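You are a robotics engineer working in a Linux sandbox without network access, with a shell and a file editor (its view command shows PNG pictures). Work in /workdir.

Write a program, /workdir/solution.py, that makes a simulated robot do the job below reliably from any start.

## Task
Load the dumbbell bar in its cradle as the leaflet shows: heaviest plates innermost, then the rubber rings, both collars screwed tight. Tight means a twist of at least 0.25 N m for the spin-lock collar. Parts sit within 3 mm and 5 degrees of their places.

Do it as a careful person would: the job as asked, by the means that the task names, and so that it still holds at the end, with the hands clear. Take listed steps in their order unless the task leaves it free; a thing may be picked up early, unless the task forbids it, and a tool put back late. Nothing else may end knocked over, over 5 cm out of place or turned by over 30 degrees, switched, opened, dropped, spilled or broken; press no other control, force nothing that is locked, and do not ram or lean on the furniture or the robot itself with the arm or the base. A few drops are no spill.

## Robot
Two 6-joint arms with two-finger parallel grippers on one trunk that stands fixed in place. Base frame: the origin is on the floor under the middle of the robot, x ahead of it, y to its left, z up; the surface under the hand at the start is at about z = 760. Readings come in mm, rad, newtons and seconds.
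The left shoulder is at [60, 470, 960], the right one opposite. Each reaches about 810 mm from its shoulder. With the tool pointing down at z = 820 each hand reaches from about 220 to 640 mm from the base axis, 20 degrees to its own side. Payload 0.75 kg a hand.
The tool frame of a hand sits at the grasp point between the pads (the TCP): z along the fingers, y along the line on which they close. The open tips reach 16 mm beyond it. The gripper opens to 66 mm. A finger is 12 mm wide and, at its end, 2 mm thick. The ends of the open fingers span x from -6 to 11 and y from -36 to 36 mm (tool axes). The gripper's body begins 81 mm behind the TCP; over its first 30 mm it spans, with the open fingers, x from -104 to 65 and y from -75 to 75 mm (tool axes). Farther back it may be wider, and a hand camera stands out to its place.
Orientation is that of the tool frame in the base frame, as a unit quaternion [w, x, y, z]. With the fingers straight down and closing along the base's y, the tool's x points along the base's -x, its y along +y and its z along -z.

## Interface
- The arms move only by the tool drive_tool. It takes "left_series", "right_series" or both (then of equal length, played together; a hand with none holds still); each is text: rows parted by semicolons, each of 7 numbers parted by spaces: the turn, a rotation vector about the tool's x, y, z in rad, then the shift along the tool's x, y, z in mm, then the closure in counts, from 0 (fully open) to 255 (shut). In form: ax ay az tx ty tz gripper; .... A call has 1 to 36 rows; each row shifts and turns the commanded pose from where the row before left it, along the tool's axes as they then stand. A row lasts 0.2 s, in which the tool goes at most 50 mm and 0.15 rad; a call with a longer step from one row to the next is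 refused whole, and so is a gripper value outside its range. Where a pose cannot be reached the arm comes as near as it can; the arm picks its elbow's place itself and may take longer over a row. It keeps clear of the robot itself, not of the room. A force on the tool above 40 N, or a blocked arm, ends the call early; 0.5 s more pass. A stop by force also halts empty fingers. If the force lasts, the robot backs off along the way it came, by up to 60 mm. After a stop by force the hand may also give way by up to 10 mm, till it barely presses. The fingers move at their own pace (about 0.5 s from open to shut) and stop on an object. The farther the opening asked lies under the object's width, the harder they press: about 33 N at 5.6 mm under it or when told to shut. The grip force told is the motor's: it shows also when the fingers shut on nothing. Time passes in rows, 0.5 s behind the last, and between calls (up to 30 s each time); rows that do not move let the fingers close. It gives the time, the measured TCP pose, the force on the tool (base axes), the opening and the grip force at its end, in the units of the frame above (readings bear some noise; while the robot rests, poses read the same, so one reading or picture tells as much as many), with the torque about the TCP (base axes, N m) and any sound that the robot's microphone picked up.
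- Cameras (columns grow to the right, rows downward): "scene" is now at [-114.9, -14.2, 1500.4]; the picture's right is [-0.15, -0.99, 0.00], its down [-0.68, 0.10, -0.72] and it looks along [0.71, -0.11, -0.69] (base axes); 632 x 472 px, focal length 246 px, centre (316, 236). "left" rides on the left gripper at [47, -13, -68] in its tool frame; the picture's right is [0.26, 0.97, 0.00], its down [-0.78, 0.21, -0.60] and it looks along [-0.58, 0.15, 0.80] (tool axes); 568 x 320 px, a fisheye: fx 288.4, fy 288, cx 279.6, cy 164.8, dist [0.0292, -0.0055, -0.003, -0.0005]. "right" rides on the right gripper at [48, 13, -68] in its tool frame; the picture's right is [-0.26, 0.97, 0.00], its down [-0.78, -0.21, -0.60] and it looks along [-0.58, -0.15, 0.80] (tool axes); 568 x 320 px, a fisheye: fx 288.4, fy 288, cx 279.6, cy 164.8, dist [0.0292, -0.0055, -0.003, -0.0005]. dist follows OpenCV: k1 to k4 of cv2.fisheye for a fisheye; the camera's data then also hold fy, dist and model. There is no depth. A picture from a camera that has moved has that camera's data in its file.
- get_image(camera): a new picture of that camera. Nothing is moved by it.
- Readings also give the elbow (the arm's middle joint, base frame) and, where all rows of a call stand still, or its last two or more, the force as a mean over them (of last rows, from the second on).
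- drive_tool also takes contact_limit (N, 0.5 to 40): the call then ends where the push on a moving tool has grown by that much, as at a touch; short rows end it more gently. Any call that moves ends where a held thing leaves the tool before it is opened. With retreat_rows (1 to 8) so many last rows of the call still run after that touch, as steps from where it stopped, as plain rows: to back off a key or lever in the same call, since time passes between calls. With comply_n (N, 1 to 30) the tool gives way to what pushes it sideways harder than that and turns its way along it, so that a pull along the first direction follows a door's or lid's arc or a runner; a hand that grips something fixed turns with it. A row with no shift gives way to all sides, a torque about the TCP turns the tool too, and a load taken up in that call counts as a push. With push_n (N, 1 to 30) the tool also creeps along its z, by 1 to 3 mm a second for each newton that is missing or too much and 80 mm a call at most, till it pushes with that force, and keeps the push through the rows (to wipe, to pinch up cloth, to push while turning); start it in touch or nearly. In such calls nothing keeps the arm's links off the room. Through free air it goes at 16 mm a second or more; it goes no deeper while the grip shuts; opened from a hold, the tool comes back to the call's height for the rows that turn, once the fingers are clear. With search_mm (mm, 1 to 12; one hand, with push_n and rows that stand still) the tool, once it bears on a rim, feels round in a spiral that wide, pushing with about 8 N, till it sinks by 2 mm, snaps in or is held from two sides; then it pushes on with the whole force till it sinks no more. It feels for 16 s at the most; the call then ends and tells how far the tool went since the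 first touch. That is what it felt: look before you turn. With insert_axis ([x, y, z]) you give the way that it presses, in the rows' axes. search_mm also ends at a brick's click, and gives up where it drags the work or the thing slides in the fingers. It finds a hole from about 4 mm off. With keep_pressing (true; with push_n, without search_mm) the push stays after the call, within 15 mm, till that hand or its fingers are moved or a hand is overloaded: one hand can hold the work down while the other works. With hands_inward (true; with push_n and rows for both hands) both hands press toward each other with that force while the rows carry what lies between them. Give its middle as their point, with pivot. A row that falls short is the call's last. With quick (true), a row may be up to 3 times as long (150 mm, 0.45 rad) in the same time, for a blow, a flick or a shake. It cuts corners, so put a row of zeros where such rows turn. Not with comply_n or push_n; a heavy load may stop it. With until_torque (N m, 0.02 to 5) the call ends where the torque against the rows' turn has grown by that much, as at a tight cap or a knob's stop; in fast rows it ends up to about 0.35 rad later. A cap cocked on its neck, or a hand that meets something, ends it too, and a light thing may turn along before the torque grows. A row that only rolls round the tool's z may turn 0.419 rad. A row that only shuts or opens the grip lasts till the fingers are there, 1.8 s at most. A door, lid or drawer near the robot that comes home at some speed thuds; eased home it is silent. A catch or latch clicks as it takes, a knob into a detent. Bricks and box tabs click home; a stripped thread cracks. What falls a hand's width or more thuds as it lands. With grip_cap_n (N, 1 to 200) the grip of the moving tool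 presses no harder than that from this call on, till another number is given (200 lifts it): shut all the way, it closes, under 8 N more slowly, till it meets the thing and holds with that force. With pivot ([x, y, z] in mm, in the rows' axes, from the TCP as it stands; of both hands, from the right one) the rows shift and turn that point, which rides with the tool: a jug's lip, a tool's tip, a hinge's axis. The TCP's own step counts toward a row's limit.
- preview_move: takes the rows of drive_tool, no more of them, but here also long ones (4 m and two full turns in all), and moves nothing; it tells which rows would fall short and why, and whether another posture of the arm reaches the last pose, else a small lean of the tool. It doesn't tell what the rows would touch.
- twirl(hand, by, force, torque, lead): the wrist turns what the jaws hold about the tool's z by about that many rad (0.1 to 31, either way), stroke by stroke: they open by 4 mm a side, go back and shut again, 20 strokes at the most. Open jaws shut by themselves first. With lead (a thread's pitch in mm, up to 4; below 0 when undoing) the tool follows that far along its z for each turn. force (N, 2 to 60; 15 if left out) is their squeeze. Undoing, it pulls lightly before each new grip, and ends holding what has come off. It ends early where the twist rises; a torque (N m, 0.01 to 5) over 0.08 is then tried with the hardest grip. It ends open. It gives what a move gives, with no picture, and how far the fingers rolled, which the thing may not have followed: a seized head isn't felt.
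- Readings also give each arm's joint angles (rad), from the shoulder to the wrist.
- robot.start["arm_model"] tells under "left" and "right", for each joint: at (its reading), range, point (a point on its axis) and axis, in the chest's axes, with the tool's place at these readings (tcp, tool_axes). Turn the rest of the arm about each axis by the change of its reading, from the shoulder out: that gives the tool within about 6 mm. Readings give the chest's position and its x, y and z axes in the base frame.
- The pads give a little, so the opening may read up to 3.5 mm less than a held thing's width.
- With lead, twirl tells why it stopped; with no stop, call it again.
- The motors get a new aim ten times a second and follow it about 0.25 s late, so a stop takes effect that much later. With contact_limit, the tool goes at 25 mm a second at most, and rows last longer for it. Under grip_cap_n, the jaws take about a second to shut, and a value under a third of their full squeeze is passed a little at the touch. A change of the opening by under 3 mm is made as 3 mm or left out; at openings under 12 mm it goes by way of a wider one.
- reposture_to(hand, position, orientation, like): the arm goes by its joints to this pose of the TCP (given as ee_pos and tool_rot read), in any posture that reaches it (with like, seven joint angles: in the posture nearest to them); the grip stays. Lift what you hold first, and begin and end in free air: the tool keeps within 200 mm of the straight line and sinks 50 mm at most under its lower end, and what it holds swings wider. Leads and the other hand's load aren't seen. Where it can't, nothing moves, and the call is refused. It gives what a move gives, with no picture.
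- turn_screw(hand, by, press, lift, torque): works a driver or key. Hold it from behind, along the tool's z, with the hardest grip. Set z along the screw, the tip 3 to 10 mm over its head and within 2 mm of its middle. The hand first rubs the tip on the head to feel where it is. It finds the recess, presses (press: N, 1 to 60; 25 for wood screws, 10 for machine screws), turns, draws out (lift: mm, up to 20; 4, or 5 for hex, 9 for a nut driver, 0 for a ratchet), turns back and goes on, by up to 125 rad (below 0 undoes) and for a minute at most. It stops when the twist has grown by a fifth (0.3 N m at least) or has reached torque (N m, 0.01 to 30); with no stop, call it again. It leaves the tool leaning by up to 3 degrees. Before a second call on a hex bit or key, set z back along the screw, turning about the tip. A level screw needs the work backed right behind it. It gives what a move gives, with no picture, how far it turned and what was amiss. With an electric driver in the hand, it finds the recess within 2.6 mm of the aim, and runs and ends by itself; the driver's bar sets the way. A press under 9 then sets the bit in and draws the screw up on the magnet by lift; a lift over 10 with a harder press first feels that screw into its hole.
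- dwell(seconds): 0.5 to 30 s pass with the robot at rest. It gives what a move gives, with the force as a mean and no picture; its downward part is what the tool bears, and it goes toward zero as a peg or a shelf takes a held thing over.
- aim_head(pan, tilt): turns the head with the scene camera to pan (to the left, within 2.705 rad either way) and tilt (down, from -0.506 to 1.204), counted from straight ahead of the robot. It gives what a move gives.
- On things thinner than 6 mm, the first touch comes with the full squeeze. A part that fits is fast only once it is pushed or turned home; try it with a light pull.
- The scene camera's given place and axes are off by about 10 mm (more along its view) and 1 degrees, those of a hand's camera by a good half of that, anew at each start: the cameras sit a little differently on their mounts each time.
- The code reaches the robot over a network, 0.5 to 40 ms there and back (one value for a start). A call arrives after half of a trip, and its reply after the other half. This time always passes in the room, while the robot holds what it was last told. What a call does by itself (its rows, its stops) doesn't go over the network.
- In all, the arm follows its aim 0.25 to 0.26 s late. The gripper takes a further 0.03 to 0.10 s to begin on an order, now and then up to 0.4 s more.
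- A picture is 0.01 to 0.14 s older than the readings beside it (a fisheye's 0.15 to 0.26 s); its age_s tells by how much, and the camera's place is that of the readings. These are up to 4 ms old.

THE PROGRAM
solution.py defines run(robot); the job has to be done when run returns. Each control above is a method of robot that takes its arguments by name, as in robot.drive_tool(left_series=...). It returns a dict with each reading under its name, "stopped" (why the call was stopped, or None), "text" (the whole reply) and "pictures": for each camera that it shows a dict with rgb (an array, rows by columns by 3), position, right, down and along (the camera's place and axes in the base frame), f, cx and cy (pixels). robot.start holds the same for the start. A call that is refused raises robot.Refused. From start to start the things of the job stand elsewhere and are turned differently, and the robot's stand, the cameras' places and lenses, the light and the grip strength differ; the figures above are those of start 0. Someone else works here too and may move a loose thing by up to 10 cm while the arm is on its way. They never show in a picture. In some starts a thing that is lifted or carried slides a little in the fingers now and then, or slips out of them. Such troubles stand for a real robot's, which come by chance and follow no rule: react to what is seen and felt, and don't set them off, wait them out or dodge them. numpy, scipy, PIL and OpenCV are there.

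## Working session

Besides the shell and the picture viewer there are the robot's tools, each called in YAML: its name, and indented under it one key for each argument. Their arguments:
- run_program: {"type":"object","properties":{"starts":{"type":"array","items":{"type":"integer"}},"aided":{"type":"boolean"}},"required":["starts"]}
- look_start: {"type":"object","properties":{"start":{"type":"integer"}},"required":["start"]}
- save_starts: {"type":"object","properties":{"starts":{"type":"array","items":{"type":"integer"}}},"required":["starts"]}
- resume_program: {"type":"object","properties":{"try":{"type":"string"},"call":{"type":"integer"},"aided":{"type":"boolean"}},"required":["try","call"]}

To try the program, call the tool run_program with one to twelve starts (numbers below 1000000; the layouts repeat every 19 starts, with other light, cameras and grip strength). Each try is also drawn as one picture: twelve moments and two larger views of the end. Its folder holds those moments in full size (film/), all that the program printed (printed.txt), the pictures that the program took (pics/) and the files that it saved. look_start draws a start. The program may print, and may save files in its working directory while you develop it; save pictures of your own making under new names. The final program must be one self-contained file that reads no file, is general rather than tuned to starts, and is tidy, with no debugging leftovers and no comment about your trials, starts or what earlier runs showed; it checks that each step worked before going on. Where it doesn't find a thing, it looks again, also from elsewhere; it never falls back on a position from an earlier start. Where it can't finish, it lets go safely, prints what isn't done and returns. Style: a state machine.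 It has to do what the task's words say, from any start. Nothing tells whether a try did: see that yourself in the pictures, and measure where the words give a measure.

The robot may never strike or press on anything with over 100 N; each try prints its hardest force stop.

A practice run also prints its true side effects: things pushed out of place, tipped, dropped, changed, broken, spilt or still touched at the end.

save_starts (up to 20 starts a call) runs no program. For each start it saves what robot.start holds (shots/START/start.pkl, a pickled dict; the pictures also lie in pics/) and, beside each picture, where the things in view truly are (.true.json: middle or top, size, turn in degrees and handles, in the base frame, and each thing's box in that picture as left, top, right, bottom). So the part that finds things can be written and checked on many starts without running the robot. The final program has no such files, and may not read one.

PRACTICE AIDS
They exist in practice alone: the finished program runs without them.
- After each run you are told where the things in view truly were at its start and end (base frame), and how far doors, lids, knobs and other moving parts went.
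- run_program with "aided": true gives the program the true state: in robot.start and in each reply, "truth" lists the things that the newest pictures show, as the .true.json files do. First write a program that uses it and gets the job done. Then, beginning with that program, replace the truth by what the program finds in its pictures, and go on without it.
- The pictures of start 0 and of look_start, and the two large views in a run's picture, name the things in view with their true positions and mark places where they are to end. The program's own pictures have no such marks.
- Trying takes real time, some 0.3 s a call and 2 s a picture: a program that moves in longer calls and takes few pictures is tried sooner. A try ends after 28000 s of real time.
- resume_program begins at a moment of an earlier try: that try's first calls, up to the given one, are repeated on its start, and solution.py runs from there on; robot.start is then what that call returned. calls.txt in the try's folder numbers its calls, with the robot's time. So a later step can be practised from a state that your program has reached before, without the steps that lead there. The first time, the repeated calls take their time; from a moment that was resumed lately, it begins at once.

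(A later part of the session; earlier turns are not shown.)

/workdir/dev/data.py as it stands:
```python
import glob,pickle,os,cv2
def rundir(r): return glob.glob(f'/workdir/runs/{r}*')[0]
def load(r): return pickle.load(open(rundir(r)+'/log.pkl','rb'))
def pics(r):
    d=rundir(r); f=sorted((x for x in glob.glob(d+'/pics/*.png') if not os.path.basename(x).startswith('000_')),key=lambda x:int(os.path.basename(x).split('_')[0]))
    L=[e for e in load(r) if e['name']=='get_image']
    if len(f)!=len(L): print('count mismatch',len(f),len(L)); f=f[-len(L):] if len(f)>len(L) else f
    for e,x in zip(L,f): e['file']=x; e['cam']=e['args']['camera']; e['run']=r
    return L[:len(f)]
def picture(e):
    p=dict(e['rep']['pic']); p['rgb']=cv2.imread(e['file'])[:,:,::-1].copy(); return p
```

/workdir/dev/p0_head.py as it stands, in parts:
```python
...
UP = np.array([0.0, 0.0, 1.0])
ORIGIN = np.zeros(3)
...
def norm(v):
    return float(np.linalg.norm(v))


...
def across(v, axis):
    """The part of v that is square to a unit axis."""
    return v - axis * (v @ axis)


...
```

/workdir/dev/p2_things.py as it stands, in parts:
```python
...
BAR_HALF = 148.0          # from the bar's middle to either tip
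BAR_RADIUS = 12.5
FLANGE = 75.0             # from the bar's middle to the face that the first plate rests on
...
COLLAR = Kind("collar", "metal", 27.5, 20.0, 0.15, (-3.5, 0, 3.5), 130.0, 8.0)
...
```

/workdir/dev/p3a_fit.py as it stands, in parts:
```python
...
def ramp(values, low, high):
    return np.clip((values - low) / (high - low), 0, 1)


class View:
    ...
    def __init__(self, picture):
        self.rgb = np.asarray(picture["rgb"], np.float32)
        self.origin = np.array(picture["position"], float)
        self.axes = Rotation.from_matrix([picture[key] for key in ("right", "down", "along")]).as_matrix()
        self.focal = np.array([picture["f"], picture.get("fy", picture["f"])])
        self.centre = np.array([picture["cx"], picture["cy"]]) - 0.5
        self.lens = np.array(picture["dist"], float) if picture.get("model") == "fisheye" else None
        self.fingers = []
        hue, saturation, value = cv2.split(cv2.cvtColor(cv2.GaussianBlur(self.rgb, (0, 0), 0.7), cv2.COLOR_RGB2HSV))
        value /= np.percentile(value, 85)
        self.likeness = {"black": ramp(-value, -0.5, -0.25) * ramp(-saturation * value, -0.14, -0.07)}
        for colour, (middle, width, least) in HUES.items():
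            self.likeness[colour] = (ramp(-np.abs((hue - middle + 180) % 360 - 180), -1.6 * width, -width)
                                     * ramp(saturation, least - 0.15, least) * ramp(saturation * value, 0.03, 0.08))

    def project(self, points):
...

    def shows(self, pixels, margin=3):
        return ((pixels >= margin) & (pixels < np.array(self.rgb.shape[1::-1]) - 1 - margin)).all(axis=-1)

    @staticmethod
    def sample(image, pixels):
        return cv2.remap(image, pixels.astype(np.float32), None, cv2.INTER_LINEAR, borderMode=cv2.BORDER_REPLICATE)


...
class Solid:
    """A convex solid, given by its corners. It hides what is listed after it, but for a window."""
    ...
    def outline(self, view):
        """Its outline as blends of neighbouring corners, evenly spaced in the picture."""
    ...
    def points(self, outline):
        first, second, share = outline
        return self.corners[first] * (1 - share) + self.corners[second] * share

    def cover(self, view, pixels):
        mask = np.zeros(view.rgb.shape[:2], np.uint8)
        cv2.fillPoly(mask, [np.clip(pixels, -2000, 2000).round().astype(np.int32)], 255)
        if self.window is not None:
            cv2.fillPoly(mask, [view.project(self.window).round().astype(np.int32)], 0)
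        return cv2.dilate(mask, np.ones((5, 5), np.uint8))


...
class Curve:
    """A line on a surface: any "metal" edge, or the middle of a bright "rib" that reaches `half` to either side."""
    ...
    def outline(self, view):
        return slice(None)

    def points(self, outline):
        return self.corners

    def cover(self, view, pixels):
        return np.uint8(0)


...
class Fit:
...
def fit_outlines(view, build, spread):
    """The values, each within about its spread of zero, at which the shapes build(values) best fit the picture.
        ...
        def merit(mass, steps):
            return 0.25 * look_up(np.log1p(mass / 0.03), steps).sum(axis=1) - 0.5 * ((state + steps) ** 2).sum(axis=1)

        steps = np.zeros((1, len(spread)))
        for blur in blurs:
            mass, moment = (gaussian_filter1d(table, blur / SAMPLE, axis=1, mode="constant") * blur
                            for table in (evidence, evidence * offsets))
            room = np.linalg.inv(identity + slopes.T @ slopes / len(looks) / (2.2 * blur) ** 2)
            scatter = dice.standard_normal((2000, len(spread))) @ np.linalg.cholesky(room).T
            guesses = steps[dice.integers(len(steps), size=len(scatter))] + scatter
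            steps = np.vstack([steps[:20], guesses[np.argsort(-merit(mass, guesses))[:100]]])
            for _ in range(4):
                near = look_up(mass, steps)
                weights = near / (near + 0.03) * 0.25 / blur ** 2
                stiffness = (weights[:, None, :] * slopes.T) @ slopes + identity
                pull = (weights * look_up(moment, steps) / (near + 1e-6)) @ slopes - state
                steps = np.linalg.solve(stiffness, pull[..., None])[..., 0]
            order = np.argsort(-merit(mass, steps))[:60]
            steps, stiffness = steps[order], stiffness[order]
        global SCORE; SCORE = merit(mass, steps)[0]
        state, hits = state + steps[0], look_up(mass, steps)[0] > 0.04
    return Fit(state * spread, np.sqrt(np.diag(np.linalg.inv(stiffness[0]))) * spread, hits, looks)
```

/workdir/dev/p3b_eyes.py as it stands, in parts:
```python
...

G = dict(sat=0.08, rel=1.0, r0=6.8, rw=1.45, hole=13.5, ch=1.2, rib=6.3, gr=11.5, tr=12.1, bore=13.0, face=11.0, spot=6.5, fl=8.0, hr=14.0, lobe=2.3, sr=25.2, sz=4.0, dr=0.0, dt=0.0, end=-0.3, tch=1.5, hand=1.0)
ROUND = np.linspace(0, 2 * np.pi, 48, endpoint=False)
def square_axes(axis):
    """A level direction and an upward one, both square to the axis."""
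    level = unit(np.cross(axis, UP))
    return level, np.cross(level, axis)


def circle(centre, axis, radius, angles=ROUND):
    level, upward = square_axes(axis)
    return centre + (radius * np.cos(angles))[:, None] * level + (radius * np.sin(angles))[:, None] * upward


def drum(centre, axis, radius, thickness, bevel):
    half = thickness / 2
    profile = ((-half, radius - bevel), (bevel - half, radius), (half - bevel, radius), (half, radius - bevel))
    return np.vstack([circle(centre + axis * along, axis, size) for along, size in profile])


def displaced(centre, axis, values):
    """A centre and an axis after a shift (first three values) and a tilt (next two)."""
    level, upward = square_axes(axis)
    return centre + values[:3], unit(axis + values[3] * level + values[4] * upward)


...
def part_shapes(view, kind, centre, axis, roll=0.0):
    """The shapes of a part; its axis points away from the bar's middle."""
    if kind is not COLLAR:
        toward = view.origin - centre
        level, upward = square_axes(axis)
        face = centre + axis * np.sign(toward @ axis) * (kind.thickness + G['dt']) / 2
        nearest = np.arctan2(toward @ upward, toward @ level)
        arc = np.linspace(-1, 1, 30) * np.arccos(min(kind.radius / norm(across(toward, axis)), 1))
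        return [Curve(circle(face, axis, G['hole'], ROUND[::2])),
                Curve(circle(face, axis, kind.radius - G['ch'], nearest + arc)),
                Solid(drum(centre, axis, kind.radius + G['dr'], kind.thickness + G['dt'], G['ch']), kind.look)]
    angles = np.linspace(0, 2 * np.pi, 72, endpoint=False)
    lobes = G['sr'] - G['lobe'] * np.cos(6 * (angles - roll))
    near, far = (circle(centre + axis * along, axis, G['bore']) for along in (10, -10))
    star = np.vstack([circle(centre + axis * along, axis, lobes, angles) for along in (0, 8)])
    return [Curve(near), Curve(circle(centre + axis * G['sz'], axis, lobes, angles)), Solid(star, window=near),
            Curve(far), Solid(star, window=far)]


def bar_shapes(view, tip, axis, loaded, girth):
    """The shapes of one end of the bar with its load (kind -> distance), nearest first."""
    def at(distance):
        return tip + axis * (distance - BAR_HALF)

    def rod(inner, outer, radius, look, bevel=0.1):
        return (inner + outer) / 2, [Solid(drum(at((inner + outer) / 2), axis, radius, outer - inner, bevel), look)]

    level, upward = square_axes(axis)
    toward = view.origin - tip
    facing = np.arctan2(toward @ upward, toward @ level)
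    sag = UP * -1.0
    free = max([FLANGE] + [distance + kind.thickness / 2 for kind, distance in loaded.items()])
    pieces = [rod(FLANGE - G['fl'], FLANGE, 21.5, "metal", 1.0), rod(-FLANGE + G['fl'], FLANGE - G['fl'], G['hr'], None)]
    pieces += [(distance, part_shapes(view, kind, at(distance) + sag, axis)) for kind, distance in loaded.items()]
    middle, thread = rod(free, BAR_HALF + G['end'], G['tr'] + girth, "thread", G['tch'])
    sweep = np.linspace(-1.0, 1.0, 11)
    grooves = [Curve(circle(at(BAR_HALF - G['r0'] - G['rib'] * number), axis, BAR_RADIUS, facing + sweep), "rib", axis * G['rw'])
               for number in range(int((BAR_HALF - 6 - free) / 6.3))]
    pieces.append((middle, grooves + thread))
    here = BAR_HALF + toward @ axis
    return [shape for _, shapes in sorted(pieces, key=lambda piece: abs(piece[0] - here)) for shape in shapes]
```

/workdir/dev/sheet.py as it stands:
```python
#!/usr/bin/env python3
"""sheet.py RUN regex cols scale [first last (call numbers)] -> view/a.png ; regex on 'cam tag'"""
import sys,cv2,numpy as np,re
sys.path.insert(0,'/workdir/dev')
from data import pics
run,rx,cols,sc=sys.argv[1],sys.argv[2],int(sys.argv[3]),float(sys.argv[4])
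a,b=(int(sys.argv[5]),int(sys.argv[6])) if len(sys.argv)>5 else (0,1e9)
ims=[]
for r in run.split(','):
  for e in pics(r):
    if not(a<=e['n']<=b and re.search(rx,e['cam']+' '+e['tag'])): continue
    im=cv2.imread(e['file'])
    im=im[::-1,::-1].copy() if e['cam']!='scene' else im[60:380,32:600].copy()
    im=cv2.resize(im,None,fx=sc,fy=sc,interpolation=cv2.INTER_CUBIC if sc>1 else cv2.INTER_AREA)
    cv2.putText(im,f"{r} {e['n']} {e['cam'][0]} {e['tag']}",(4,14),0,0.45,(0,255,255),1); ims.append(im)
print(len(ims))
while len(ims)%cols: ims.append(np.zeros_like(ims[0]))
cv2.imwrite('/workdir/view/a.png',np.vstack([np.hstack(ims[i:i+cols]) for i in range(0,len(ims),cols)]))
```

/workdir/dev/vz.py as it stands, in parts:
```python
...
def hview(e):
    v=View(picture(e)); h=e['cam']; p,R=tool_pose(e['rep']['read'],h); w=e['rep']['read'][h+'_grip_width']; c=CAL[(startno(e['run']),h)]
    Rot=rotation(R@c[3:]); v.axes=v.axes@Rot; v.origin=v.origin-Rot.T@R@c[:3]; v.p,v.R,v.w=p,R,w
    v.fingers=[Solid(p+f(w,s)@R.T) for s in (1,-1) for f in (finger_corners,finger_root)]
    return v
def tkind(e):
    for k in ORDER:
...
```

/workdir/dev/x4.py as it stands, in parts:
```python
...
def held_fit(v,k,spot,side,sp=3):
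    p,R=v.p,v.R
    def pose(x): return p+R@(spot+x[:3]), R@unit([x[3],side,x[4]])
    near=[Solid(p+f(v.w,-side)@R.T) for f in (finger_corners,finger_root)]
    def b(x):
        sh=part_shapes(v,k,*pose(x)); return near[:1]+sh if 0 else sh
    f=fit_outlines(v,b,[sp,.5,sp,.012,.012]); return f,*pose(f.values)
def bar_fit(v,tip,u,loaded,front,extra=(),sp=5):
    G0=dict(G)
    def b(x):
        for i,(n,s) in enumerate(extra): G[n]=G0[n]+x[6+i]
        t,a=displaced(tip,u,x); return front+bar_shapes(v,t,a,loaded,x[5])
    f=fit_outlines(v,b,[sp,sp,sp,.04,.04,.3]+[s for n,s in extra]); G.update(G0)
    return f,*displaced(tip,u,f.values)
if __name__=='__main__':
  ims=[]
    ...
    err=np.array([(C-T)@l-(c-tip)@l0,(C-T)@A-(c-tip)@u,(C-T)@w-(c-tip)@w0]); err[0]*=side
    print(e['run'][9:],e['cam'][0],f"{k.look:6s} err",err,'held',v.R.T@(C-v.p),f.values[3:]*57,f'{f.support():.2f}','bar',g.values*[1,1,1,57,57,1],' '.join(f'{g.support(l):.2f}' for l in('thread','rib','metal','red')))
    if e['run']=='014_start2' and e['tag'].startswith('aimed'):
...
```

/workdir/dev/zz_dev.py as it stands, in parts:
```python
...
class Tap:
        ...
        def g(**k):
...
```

```bash
cd /workdir/dev; sed -i 's/r0=6.8/r0=6.35/; s/rib=6.3,/rib=6.34,/; s/end=-0.3/end=0.0/; s/tr=12.1/tr=12.0/' p3b_eyes.py
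python3 - <<'E'
s=open('/workdir/dev/x4.py').read()
a=s.index('def bar_fit'); b=s.index("if __name__")
s=s[:a]+'''def bar_fit(v,tip,u,loaded,front,sp=5,ls=0.7):
    def b(x):
        t,a=displaced(tip,u,x); return front+bar_shapes(v,t,a,{k:d+s for (k,d),s in zip(loaded.items(),x[6:])},x[5])
    f=fit_outlines(v,b,[sp,sp,sp,.04,.04,.3]+[ls]*len(loaded))
    return f,*displaced(tip,u,f.values)
'''+s[b:]
s=s.replace("g.values*[1,1,1,57,57,1]","g.values[:6]*[1,1,1,57,57,1],g.values[6:]")
open('/workdir/dev/x4.py','w').write(s)
s=open('/workdir/dev/p3b_eyes.py').read()
s=s.replace("    free = max([FLANGE] + [distance + kind.thickness / 2 for kind, distance in loaded.items()])\n","    free = max([FLANGE] + [distance + kind.thickness / 2 for kind, distance in loaded.items()])\n")
s=s.replace("for number in range(int((BAR_HALF - 6 - free) / 6.3))]","for number in range(10)]")
s=s.replace('"rib", axis * G[\'rw\'])','"rib" if BAR_HALF - 6.35 * (number + 1) > free + 2 else None, axis * G[\'rw\'])')
open('/workdir/dev/p3b_eyes.py','w').write(s)
E
time python3 x4.py | cut -c1-150 | awk '{print}' | sed 's/held \[[^]]*\] \[[^]]*\]//' | awk 'NR%3!=0'
```

```text
2 l red    err [-0.3  0.6  1.6]  0.81 bar [-1.1 -2.6 -0.2  1.1  1.3  0. ] [] 0.79 0.83 0.79 0.00
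2 l red    err [-0.6 -5.7  1. ]  0.86 bar [-0.4  3.3  0.9  1.2  1.8  0.2] [] 0.60 0.76 0.61 0.00
2 r red    err [-0.4  0.4  0.5]  0.80 bar [ 6.1 -3.4 -1.5  2.5  0.7  0.1] [] 0.73 0.80 0.74 0.00
2 r red    err [-1.   0.2  0.4]  0.79 bar [ 6.  -3.1 -1.1  2.1  0.6  0.3] [] 0.67 0.76 0.65 0.00
2 l blue   err [ 0.7 -0.2  0.5]  0.78 bar [-1.4 -2.1  0.6  1.3  1.3 -0.1] [-0.2] 0.65 0.66 0.50 0.88
2 l blue   err [-0.  -0.2  1.1]  0.82 bar [-0.7 -2.7  0.8  0.9  1.1  0.1] [-0.4] 0.77 0.73 0.62 0.79
2 r blue   err [ 1.2  0.3 -0.5]  0.76 bar [ 5.3 -2.9 -1.2  3.   0.9  0.2] [-0.2] 0.79 0.54 0.67 0.83
2 r blue   err [ 1.1  0.3 -1.1]  0.76 bar [ 5.1 -3.3 -1.   2.9  1.1  0.3] [-0.2] 0.81 0.62 0.60 0.82
2 l yellow err [-2.7  1.7  1.8]  0.74 bar [ 1.9 -4.4 -1.7  0.6  2.2  0.7] [ 0.  -0.6] 0.62 0.52 0.20 0.00
2 l yellow err [-0.4  0.6  0.9]  0.76 bar [-0.9 -2.9  0.9  1.   1.4  0.3] [ 0.  -0.2] 0.59 0.63 0.77 0.00
2 r yellow err [-0.  -0.3  0.5]  0.71 bar [ 5.9 -3.3 -2.   2.5  0.6  0.3] [0.  0.4] 0.70 0.53 0.82 0.00
2 r yellow err [-0.2  0.8  0.8]  0.75 bar [ 5.4 -2.7 -1.8  2.7  0.4  0.1] [0.  0.3] 0.74 0.68 0.79 0.00
2 l green  err [-0.6  1.   1. ]  0.77 bar [-0.9 -3.3 -0.3  1.6  1.2  0.3] [0.  0.  0.6] 0.58 0.62 0.50 0.00
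2 l green  err [-0.9 -0.   0.3]  0.76 bar [-0.4 -2.8  0.5  1.3  1.3  0.2] [0.  0.  0.5] 0.59 0.72 0.80 0.00
2 r green  err [ 0.1 -0.3  0.1]  0.77 bar [ 5.7 -3.8 -1.3  2.3  0.5  0.1] [0.  0.9 0.5] 0.57 0.64 0.88 0.00
2 r green  err [-0.9  0.2  0.4]  0.73 bar [ 5.8 -3.7 -1.6  2.2  0.8  0.1] [0.2 0.5 0.2] 0.52 0.66 0.89 0.00
2 l black  err [-1.1 -0.2  1.7]  0.61 bar [-1.5 -2.7  0.1  1.6  1.2  0.1] [0.  0.  0.  0.5] 0.46 0.55 0.76 0.00
2 l black  err [-1.2  0.   1.3]  0.60 bar [-0.7 -3.6  0.6  1.7  1.4  0. ] [0.  0.  0.3 0.4] 0.47 0.77 0.84 0.00
2 r black  err [-1.2 -0.4  1.7]  0.62 bar [ 5.6 -3.4 -1.4  2.2  0.3  0.1] [0.  0.8 0.3 0.5] 0.55 0.60 0.88 0.00
2 r black  err [-1.1 -0.4  1. ]  0.60 bar [ 5.9 -3.4 -1.7  2.2  0.4  0.1] [-0.   0.3  0.1  0.4] 0.50 0.70 0.91 0.00
11 l red    err [-3.5 -0.1 31.4]  0.22 bar [ 3.1 -4.1  0.8 -1.3  0.1 -0. ] [] 0.90 0.87 0.83 0.00
11 l red    err [-2.  -0.2 33.2]  0.16 bar [ 2.5 -4.3  1.2 -1.3 -0.1 -0.1] [] 0.89 0.90 0.82 0.00
11 r red    err [ 0.1 -0.5  0.5]  0.79 bar [ 0.4  6.7  4.7  0.6 -0.3  0. ] [] 0.77 0.80 0.88 0.00
11 r red    err [-0.6  1.   0.4]  0.74 bar [ 1.1  7.8  5.   0.5 -0.8  0. ] [] 0.71 0.82 0.79 0.00
11 l blue   err [-1.  -0.3  0.6]  0.77 bar [ 2.2 -3.8  0.7 -1.1  0.1  0.2] [-0.2] 0.64 0.56 0.57 0.93
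11 l blue   err [-0.7  0.5  0.9]  0.79 bar [ 1.9 -3.8  0.6 -1.1  0.4  0.3] [-0.3] 0.74 0.70 0.55 0.90
0 l red    err [-1.  -0.9  1.6]  0.71 bar [ 0.2 -1.5 -1.5  2.4  2.9 -0.2] [] 0.84 0.92 0.79 0.00
0 l red    err [-0.4  0.2  0.4]  0.71 bar [ 0.4 -2.4  0.5  2.3  3.3  0. ] [] 0.76 0.87 0.78 0.00
0 r red    err [-1.6  0.   1.3]  0.77 bar [ 3.2  2.   1.  -0.3  1.5  0.2] [] 0.76 0.79 0.79 0.00
0 r red    err [-1.3  0.8  0.7]  0.78 bar [ 3.4  2.9  1.4 -0.6  1.6 -0.4] [] 0.80 0.73 0.71 0.00
0 l blue   err [0.5 0.2 0.7]  0.66 bar [-0.1 -2.1 -1.1  2.3  2.3 -0.2] [0.4] 0.80 0.76 0.62 0.87
0 l blue   err [ 0.7  0.  -0.1]  0.66 bar [ 0.4 -2.9  0.7  2.2  3.5  0.1] [-0.1] 0.72 0.78 0.57 0.75
0 r blue   err [ 0.8 -0.4  0.5]  0.73 bar [2.1 1.7 1.6 0.8 1.8 0.2] [-0.5] 0.74 0.54 0.56 0.71
0 r blue   err [ 1.3 -0.1 -0.5]  0.70 bar [2.  1.9 3.  0.8 2.3 0.3] [-0.2] 0.72 0.68 0.58 0.75
real	0m28.193s
user	0m54.908s
sys	0m0.204s
```

```bash
cd /workdir/dev; python3 - <<'E'
s=open('p3a_fit.py').read()
s=s.replace('''            order = np.argsort(-merit(mass, steps))[:60]
''','''            order = np.argsort(-merit(mass, steps))
            cells = np.rint(steps[order] @ np.linalg.cholesky(np.linalg.inv(room)) * 2)
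            order = order[np.sort(np.unique(cells, axis=0, return_index=True)[1])[:12]]
''').replace("np.vstack([steps[:20], guesses","np.vstack([steps, guesses")
open('p3a_fit.py','w').write(s)
E
python3 x4.py | awk '{gsub(/[\[\]]/," "); e=sqrt($5*$5+$6*$6+$7*$7); s+=(e<5?e*e:0); n++; if(e>2) print substr($0,1,130)} END{print sqrt(s/n),n}'; grep -n "closed\|lifted\|aimed" ../runs/014_start11/out.txt | head -8 | cut -c1-200; python3 sheet.py 014_start11 'left (lifted|aim|threaded).* 1 kg' 3 0.6
```

```text
2 l red    err  -0.7 -5.7  1.3  held  16.5 -0.1 37.1    0. -0.  0.84 bar  -0.3  3.3  0.8  1.3  1.4  0.2     0.56 0.76 0.64 0.00
2 l red    err   0.2 -6.  -0.1  held  16.9  0.  36.9   0.  0.1  0.86 bar  -0.8  3.7  1.6  0.6  2.2  0.2     0.72 0.75 0.73 0.00
2 l blue   err  -0.7 -5.7  0.6  held  15.6  0.1 33.6    0.1 -0.   0.84 bar  -0.1  3.6  1.   1.1  1.4  0.2   -0.5  0.75 0.71 0.12 0
2 l yellow err  -3.6  1.9  2.5  held   8.   0.3 32.5   -0.  -0.3  0.76 bar   2.5 -4.6 -2.2  0.9  1.8  0.8    0.  -0.5  0.55 0.52 0
2 r black  err  -1.6 -0.3  1.9  held  -3.5 -0.4 33.3    0.2 -1.8  0.61 bar   5.7 -3.4 -1.5  2.   0.4  0.1   0.  0.7 0.3 0.4  0.55 
11 l red    err  -3.2 -0.1 31.7  held  22.   0.1 42.7   0.7 0.6  0.23 bar   3.2 -4.1  0.7 -1.3  0.1 -0.      0.88 0.87 0.83 0.00
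11 l red    err   0.7 -1.4 33.9  held  17.4 -1.1 42.8    1.2 -0.9  0.18 bar   2.4 -4.2  1.3 -1.2 -0.1 -0.1     0.89 0.90 0.82 0.00
11 l red    err  -0.5 -0.8 33.9  held  18.8 -0.5 42.8    0.8 -0.1  0.19 bar   2.5 -4.5  0.9 -1.3 -0.2 -0.1     0.86 0.93 0.81 0.00
11 r red    err  -0.6 -5.5  1.1  held  17.7 -0.3 37.2    0.1 -0.5  0.82 bar   0.9  0.6  4.8  0.6 -0.2  0.2     0.67 0.75 0.48 0.00
0 l red    err  -1.  -0.9  1.6  held  14.2  0.3 39.3   -0.  -0.2  0.71 bar   0.1 -1.5 -1.5  2.4  2.8 -0.1     0.85 0.92 0.76 0.00
0 l red    err  -1.2 -5.4  1.4  held  14.3  0.1 39.1   -0.  -0.2  0.66 bar   1.7  3.2  0.3  2.7  3.2 -0.4     0.80 0.84 0.68 0.00
0 r red    err  -1.8  0.   1.5  held  10.6  0.  38.6    0.2 -0.1  0.78 bar   3.3  2.   0.9 -0.3  1.4  0.2     0.75 0.80 0.79 0.00
0 l blue   err  -2.6 -5.4  2.4  held  12.3  0.3 33.7   -0.2 -0.1  0.65 bar   4.1  3.3 -0.8  5.4  1.4  0.2   -0.8  0.84 0.84 0.09 0
1.36245 51
6:   closed 9.9 27.8 | part [305, 394, 833] y90 t91 bar [475, 170, 850] y-90 t0 cradle [475, 170, 812] y-90 t0 holder [308, 370, 797] y-90 t0
8:   lifted 9.9 | part [306, 393, 834] y-156 t89 bar [475, 170, 850] y-90 t0 cradle [475, 170, 812] y-90 t0 holder [308, 370, 797] y-90 t0
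9:   lifted 9.9 | part [307, 391, 897] y176 t90 bar [475, 170, 850] y-90 t0 cradle [475, 170, 812] y-90 t0 holder [308, 370, 797] y-90 t0
12:   aimed 14.0 [-2.4  1.2 -1.6] [ 0.1  0.3 -0.2] spot [37.7  4.7 71.1] fr [2.7 6.5 7.4 4.8 3.  3.6] bias [ 0.6  1.  -5.8  3.6  2.2  2.4]
13:   aimed 4.0 [ 0.2 -0.3 -0.6] [ 0.  -0.1 -0.1] spot [37.6  4.4 71.6] fr [2.6 6.5 7.5 4.7 3.4 3.5] bias [-0.   0.3 -6.7  5.9  4.2  0.7]
48:   closed 10.4 28.0 | part [305, -56, 833] y87 t93 bar [475, 170, 850] y-90 t0 cradle [475, 170, 812] y-90 t0 holder [308, -31, 797] y-90 t0
50:   lifted 10.2 | part [301, -54, 861] y-149 t88 bar [475, 170, 850] y-90 t0 cradle [475, 170, 812] y-90 t0 holder [308, -33, 797] y-90 t0
51:   lifted 9.9 | part [303, -64, 930] y-114 t80 bar [475, 170, 850] y-90 t0 cradle [475, 170, 812] y-90 t0 holder [308, -33, 797] y-90 t0
5
```

View /workdir/view/a.png

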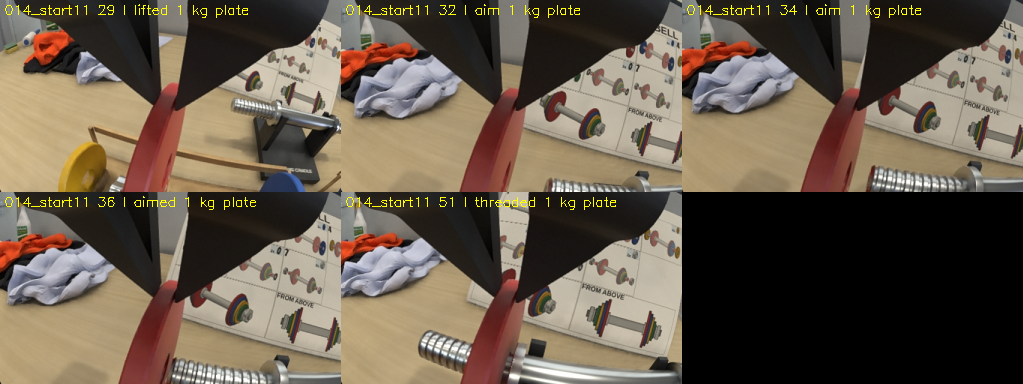

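```bash
cd /workdir/dev
python3 - <<'E'
s=open('p3a_fit.py').read()
s=s.replace("        self.fingers = []\n","        self.blocked = np.zeros(self.rgb.shape[:2], np.uint8)\n")
s=s.replace('''    def shows(self, pixels, margin=3):
        return ((pixels >= margin) & (pixels < np.array(self.rgb.shape[1::-1]) - 1 - margin)).all(axis=-1)
''','''    def block(self, solid):
        """Leave out the part of the picture that this solid covers."""
        self.blocked |= solid.cover(self, self.project(solid.points(solid.outline(self))))

    def shows(self, pixels):
        within = ((pixels >= 2) & (pixels < np.array(self.rgb.shape[1::-1]) - 3)).all(axis=-1)
        return within & (self.sample(self.blocked, np.atleast_2d(pixels.T).T.reshape(len(pixels), -1, 2)) == 0).reshape(within.shape)
''')
s=s.replace("np.atleast_2d(pixels.T).T.reshape","pixels.reshape")
open('p3a_fit.py','w').write(s)
s=open('p3b_eyes.py').read()
a=s.index("def bar_shapes")
s=s[:a]+'''def facing(view, centre, axis, radius):
    """The angle round an axis that faces the camera, and how far to either side a cylinder's mantle shows."""
    level, upward = square_axes(axis)
    toward = view.origin - centre
    return np.arctan2(toward @ upward, toward @ level), np.arccos(min(radius / norm(across(toward, axis)), 1))


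def bar_shapes(view, tip, axis, loaded, girth):
    """The shapes of one end of the bar with its load (kind -> distance), nearest first."""
    def at(distance):
        return tip + axis * (distance - BAR_HALF)

    def rod(inner, outer, radius, look=None):
        return Solid(drum(at((inner + outer) / 2), axis, radius, outer - inner, 1.0), look)

    free = max([FLANGE] + [distance + kind.thickness / 2 for kind, distance in loaded.items()])
    here = BAR_HALF + (view.origin - tip) @ axis
    front, sweep = facing(view, tip, axis, BAR_RADIUS)
    end_on = (here - BAR_HALF) / norm(view.origin - tip)
    thread = [Curve(circle(tip, axis, G['face'], front + np.linspace(-1, 1, 36) * (1.5 + 1.55 * ramp(end_on, 0, 0.1)))),
              Curve(circle(tip, axis, G['spot'], ROUND[::2]), "metal" if end_on > 0.4 else None)]
    if end_on < 0.8:
        for distance in BAR_HALF - RIB_PITCH * np.arange(1, 11):
            rib = circle(at(distance), axis, BAR_RADIUS, front + np.linspace(-0.7, 0.7, 11) * sweep)
            thread.append(Curve(rib, "rib" if distance > free + 2 else None, axis * 1.45))
        for side in (1, -1):
            flank = circle(ORIGIN, axis, 12.0 + girth, np.array([front + side * sweep]))
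            thread.append(Curve(flank + np.linspace(at(free + 4), at(BAR_HALF - 4), 30)[::side * G['hand']], "thread"))
    pieces = [((free + BAR_HALF) / 2, thread + [rod(free, BAR_HALF, BAR_RADIUS)]),
              (FLANGE - 4, [rod(FLANGE - 8, FLANGE, 21.5, "metal")])]
    pieces += [(distance, part_shapes(view, kind, at(distance) - UP * (0 if kind is COLLAR else G['sag']), axis)) for kind, distance in loaded.items()]
    return [shape for _, shapes in sorted(pieces, key=lambda piece: abs(piece[0] - here)) for shape in shapes]
'''
s=s.replace("hand=1.0","hand=1, sag=0.8").replace("ROUND = ","RIB_PITCH = 6.34\nROUND = ",1)
s=s.replace('''        toward = view.origin - centre
        level, upward = square_axes(axis)
        face = centre + axis * np.sign(toward @ axis) * (kind.thickness + G['dt']) / 2
        nearest = np.arctan2(toward @ upward, toward @ level)
        arc = np.linspace(-1, 1, 30) * np.arccos(min(kind.radius / norm(across(toward, axis)), 1))
''','''        face = centre + axis * np.sign((view.origin - centre) @ axis) * (kind.thickness + G['dt']) / 2
        nearest, sweep = facing(view, centre, axis, kind.radius)
        arc = np.linspace(-1, 1, 30) * sweep
''').replace("Curve(circle(face, axis, kind.radius - G['ch'], nearest + arc)),","Curve(circle(face, axis, kind.radius - G['ch'], nearest + arc), \"metal\" if sweep > 0.5 else None),")
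open('p3b_eyes.py','w').write(s)
s=open('vz.py').read()
s=s.replace("    return v\n","    for s in v.fingers: v.block(s)\n    return v\n")
open('vz.py','w').write(s)
s=open('x4.py').read()
s=s.replace("    f=fit_outlines(v,b,[sp,.5,sp,.012,.012]);","    keep=v.blocked; v.blocked=keep*0; f=fit_outlines(v,b,[sp,.5,sp,.012,.012]); v.blocked=keep;")
s=s.replace("return front+bar_shapes","return bar_shapes").replace("    def b(x):\n        t,a","    for s in front: v.block(s)\n    def b(x):\n        t,a")
open('x4.py','w').write(s)
E
for h in 1 -1; do sed -i "s/hand=-\?1,/hand=$h,/" p3b_eyes.py; python3 x4.py | grep -v "^11 l red" | awk '{gsub(/[\[\]]/," "); e=sqrt($5*$5+$6*$6+$7*$7); s+=(e<5?e*e:0); n++; t+=$(NF-3); if(e>2.2) print substr($0,1,140)} END{print sqrt(s/n),n,t/n}'; done
```

```text
2 l red    err   0.2 -6.  -0.3  held  16.9  0.  36.9   0.  0.1  0.85 bar  -0.8  3.7  1.7  0.6  2.4  0.3     0.82 0.76 0.73 0.00
2 l blue   err  -1.  -5.6  0.7  held  15.6  0.1 33.6    0.1 -0.1  0.84 bar  0.2 3.5 0.9 1.4 1.4 0.3   0.1  0.80 0.71 0.00 0.33
2 l yellow err  -4.   0.9  2.9  held   7.9  0.3 32.5   -0.1 -0.3  0.73 bar   2.3 -3.8 -2.1  1.8  1.1  0.7    0.  -0.1  0.70 0.42 0.88 0.00
2 l yellow err  -4.1 -4.9  2.7  held   8.3  0.1 32.5   -0.  -0.3  0.75 bar   3.   1.6 -1.2  5.4 -1.1  0.4    0.  -0.7  0.67 0.70 0.21 0.00
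2 l black  err  -1.4 -0.3  1.7  held   2.8  0.1 29.9   -0.4 -0.3  0.62 bar  -1.5 -2.6  0.1  2.   1.2  0.2   0.  0.  0.  0.6  0.63 0.55 0.73 
2 r black  err  -1.7 -0.3  2.1  held  -3.5 -0.4 33.3    0.2 -1.8  0.61 bar   5.8 -3.3 -1.6  2.   0.3  0.1   0.  0.8 0.3 0.4  0.71 0.57 0.82 
0 l red    err  -0.8 -5.5  1.3  held  14.3  0.1 39.1   -0.1 -0.2  0.66 bar   1.4  3.3  0.5  2.2  3.2 -0.4     0.86 0.81 0.66 0.00
0 r blue   err  -3.1 -4.7  2.5  held  11.2 -0.  34.6    0.3 -0.2  0.72 bar   5.9 -2.6  0.2 -2.9 -0.7  0.2   -0.3  0.63 0.75 0.12 0.84
1.23077 48 0.749167
2 l red    err   0.1 -0.4  2.7  held  16.9 -0.2 36.9   -0. -0.  0.81 bar   0.3 -2.3  1.5 -2.  -3.4  0.1     0.91 0.42 0.55 0.00
2 l red    err  -0.7 -5.6  1.2  held  16.9  0.  36.9   0.  0.1  0.85 bar   0.   3.3  0.3  2.1  1.6 -0.4     0.13 0.79 0.62 0.00
2 l blue   err  -3.8 -4.9  2.9  held  15.6  0.1 33.6    0.1 -0.1  0.84 bar   2.8  2.5 -1.3  4.8 -0.4 -0.5   -0.6  0.06 0.71 0.00 0.83
2 l yellow err  -4.6  1.   3.3  held   7.9  0.3 32.5   -0.1 -0.3  0.73 bar   2.7 -3.9 -2.4  2.1  1.  -0.3   0.  0.1  0.08 0.43 0.85 0.00
2 l yellow err  -4.5 -4.9  2.3  held   8.3  0.1 32.5   -0.  -0.3  0.75 bar   3.4  1.6 -0.8  5.3 -1.1 -0.3    0.  -0.8  0.17 0.63 0.29 0.00
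2 l black  err  -1.5 -0.2  1.8  held   2.8  0.1 29.9   -0.4 -0.3  0.62 bar  -1.3 -2.8  0.   1.8  1.2  0.2   0.  0.  0.  0.5  0.14 0.57 0.75 
2 r black  err  -1.7 -0.3  2.   held  -3.5 -0.4 33.3    0.2 -1.8  0.61 bar   5.7 -3.4 -1.6  1.9  0.4  0.    0.  0.8 0.3 0.4  0.21 0.55 0.83 
11 r red    err  -0.9 -5.6  0.7  held  18.  -0.3 37.     0.1 -0.4  0.82 bar   0.8  0.6  5.1  0.2  0.3 -0.      0.00 0.72 0.59 0.00
11 l blue   err  -2.2  0.2  0.5  held  16.2  0.2 34.     0.  -0.1  0.73 bar   3.  -4.3  1.  -0.5  0.3 -0.1   0.4  0.00 0.71 0.17 0.89
0 l red    err  -1.5 -5.5  0.3  held  14.3  0.1 39.1   -0.1 -0.2  0.66 bar   2.1  3.2  1.5  2.3  3.8 -0.2     0.00 0.86 0.76 0.00
0 r red    err  -1.8  0.   1.4  held  10.5 -0.  38.7    0.2 -0.1  0.77 bar   3.4  1.9  0.9 -0.4  1.4  0.1     0.04 0.79 0.84 0.00
0 r blue   err  -2.6  1.2  3.6  held  10.9 -0.3 34.6    0.1 -0.2  0.71 bar   5.5  3.1 -1.7  0.9  1.9  0.    -0.3  0.17 0.51 0.73 0.77
0 r blue   err  -3.3 -4.7  1.6  held  11.2 -0.  34.6    0.3 -0.2  0.72 bar   6.2 -2.7  1.1 -2.7 -0.3 -0.2   -1.  0.11 0.70 0.50 0.85
1.45888 48 0.125625
```

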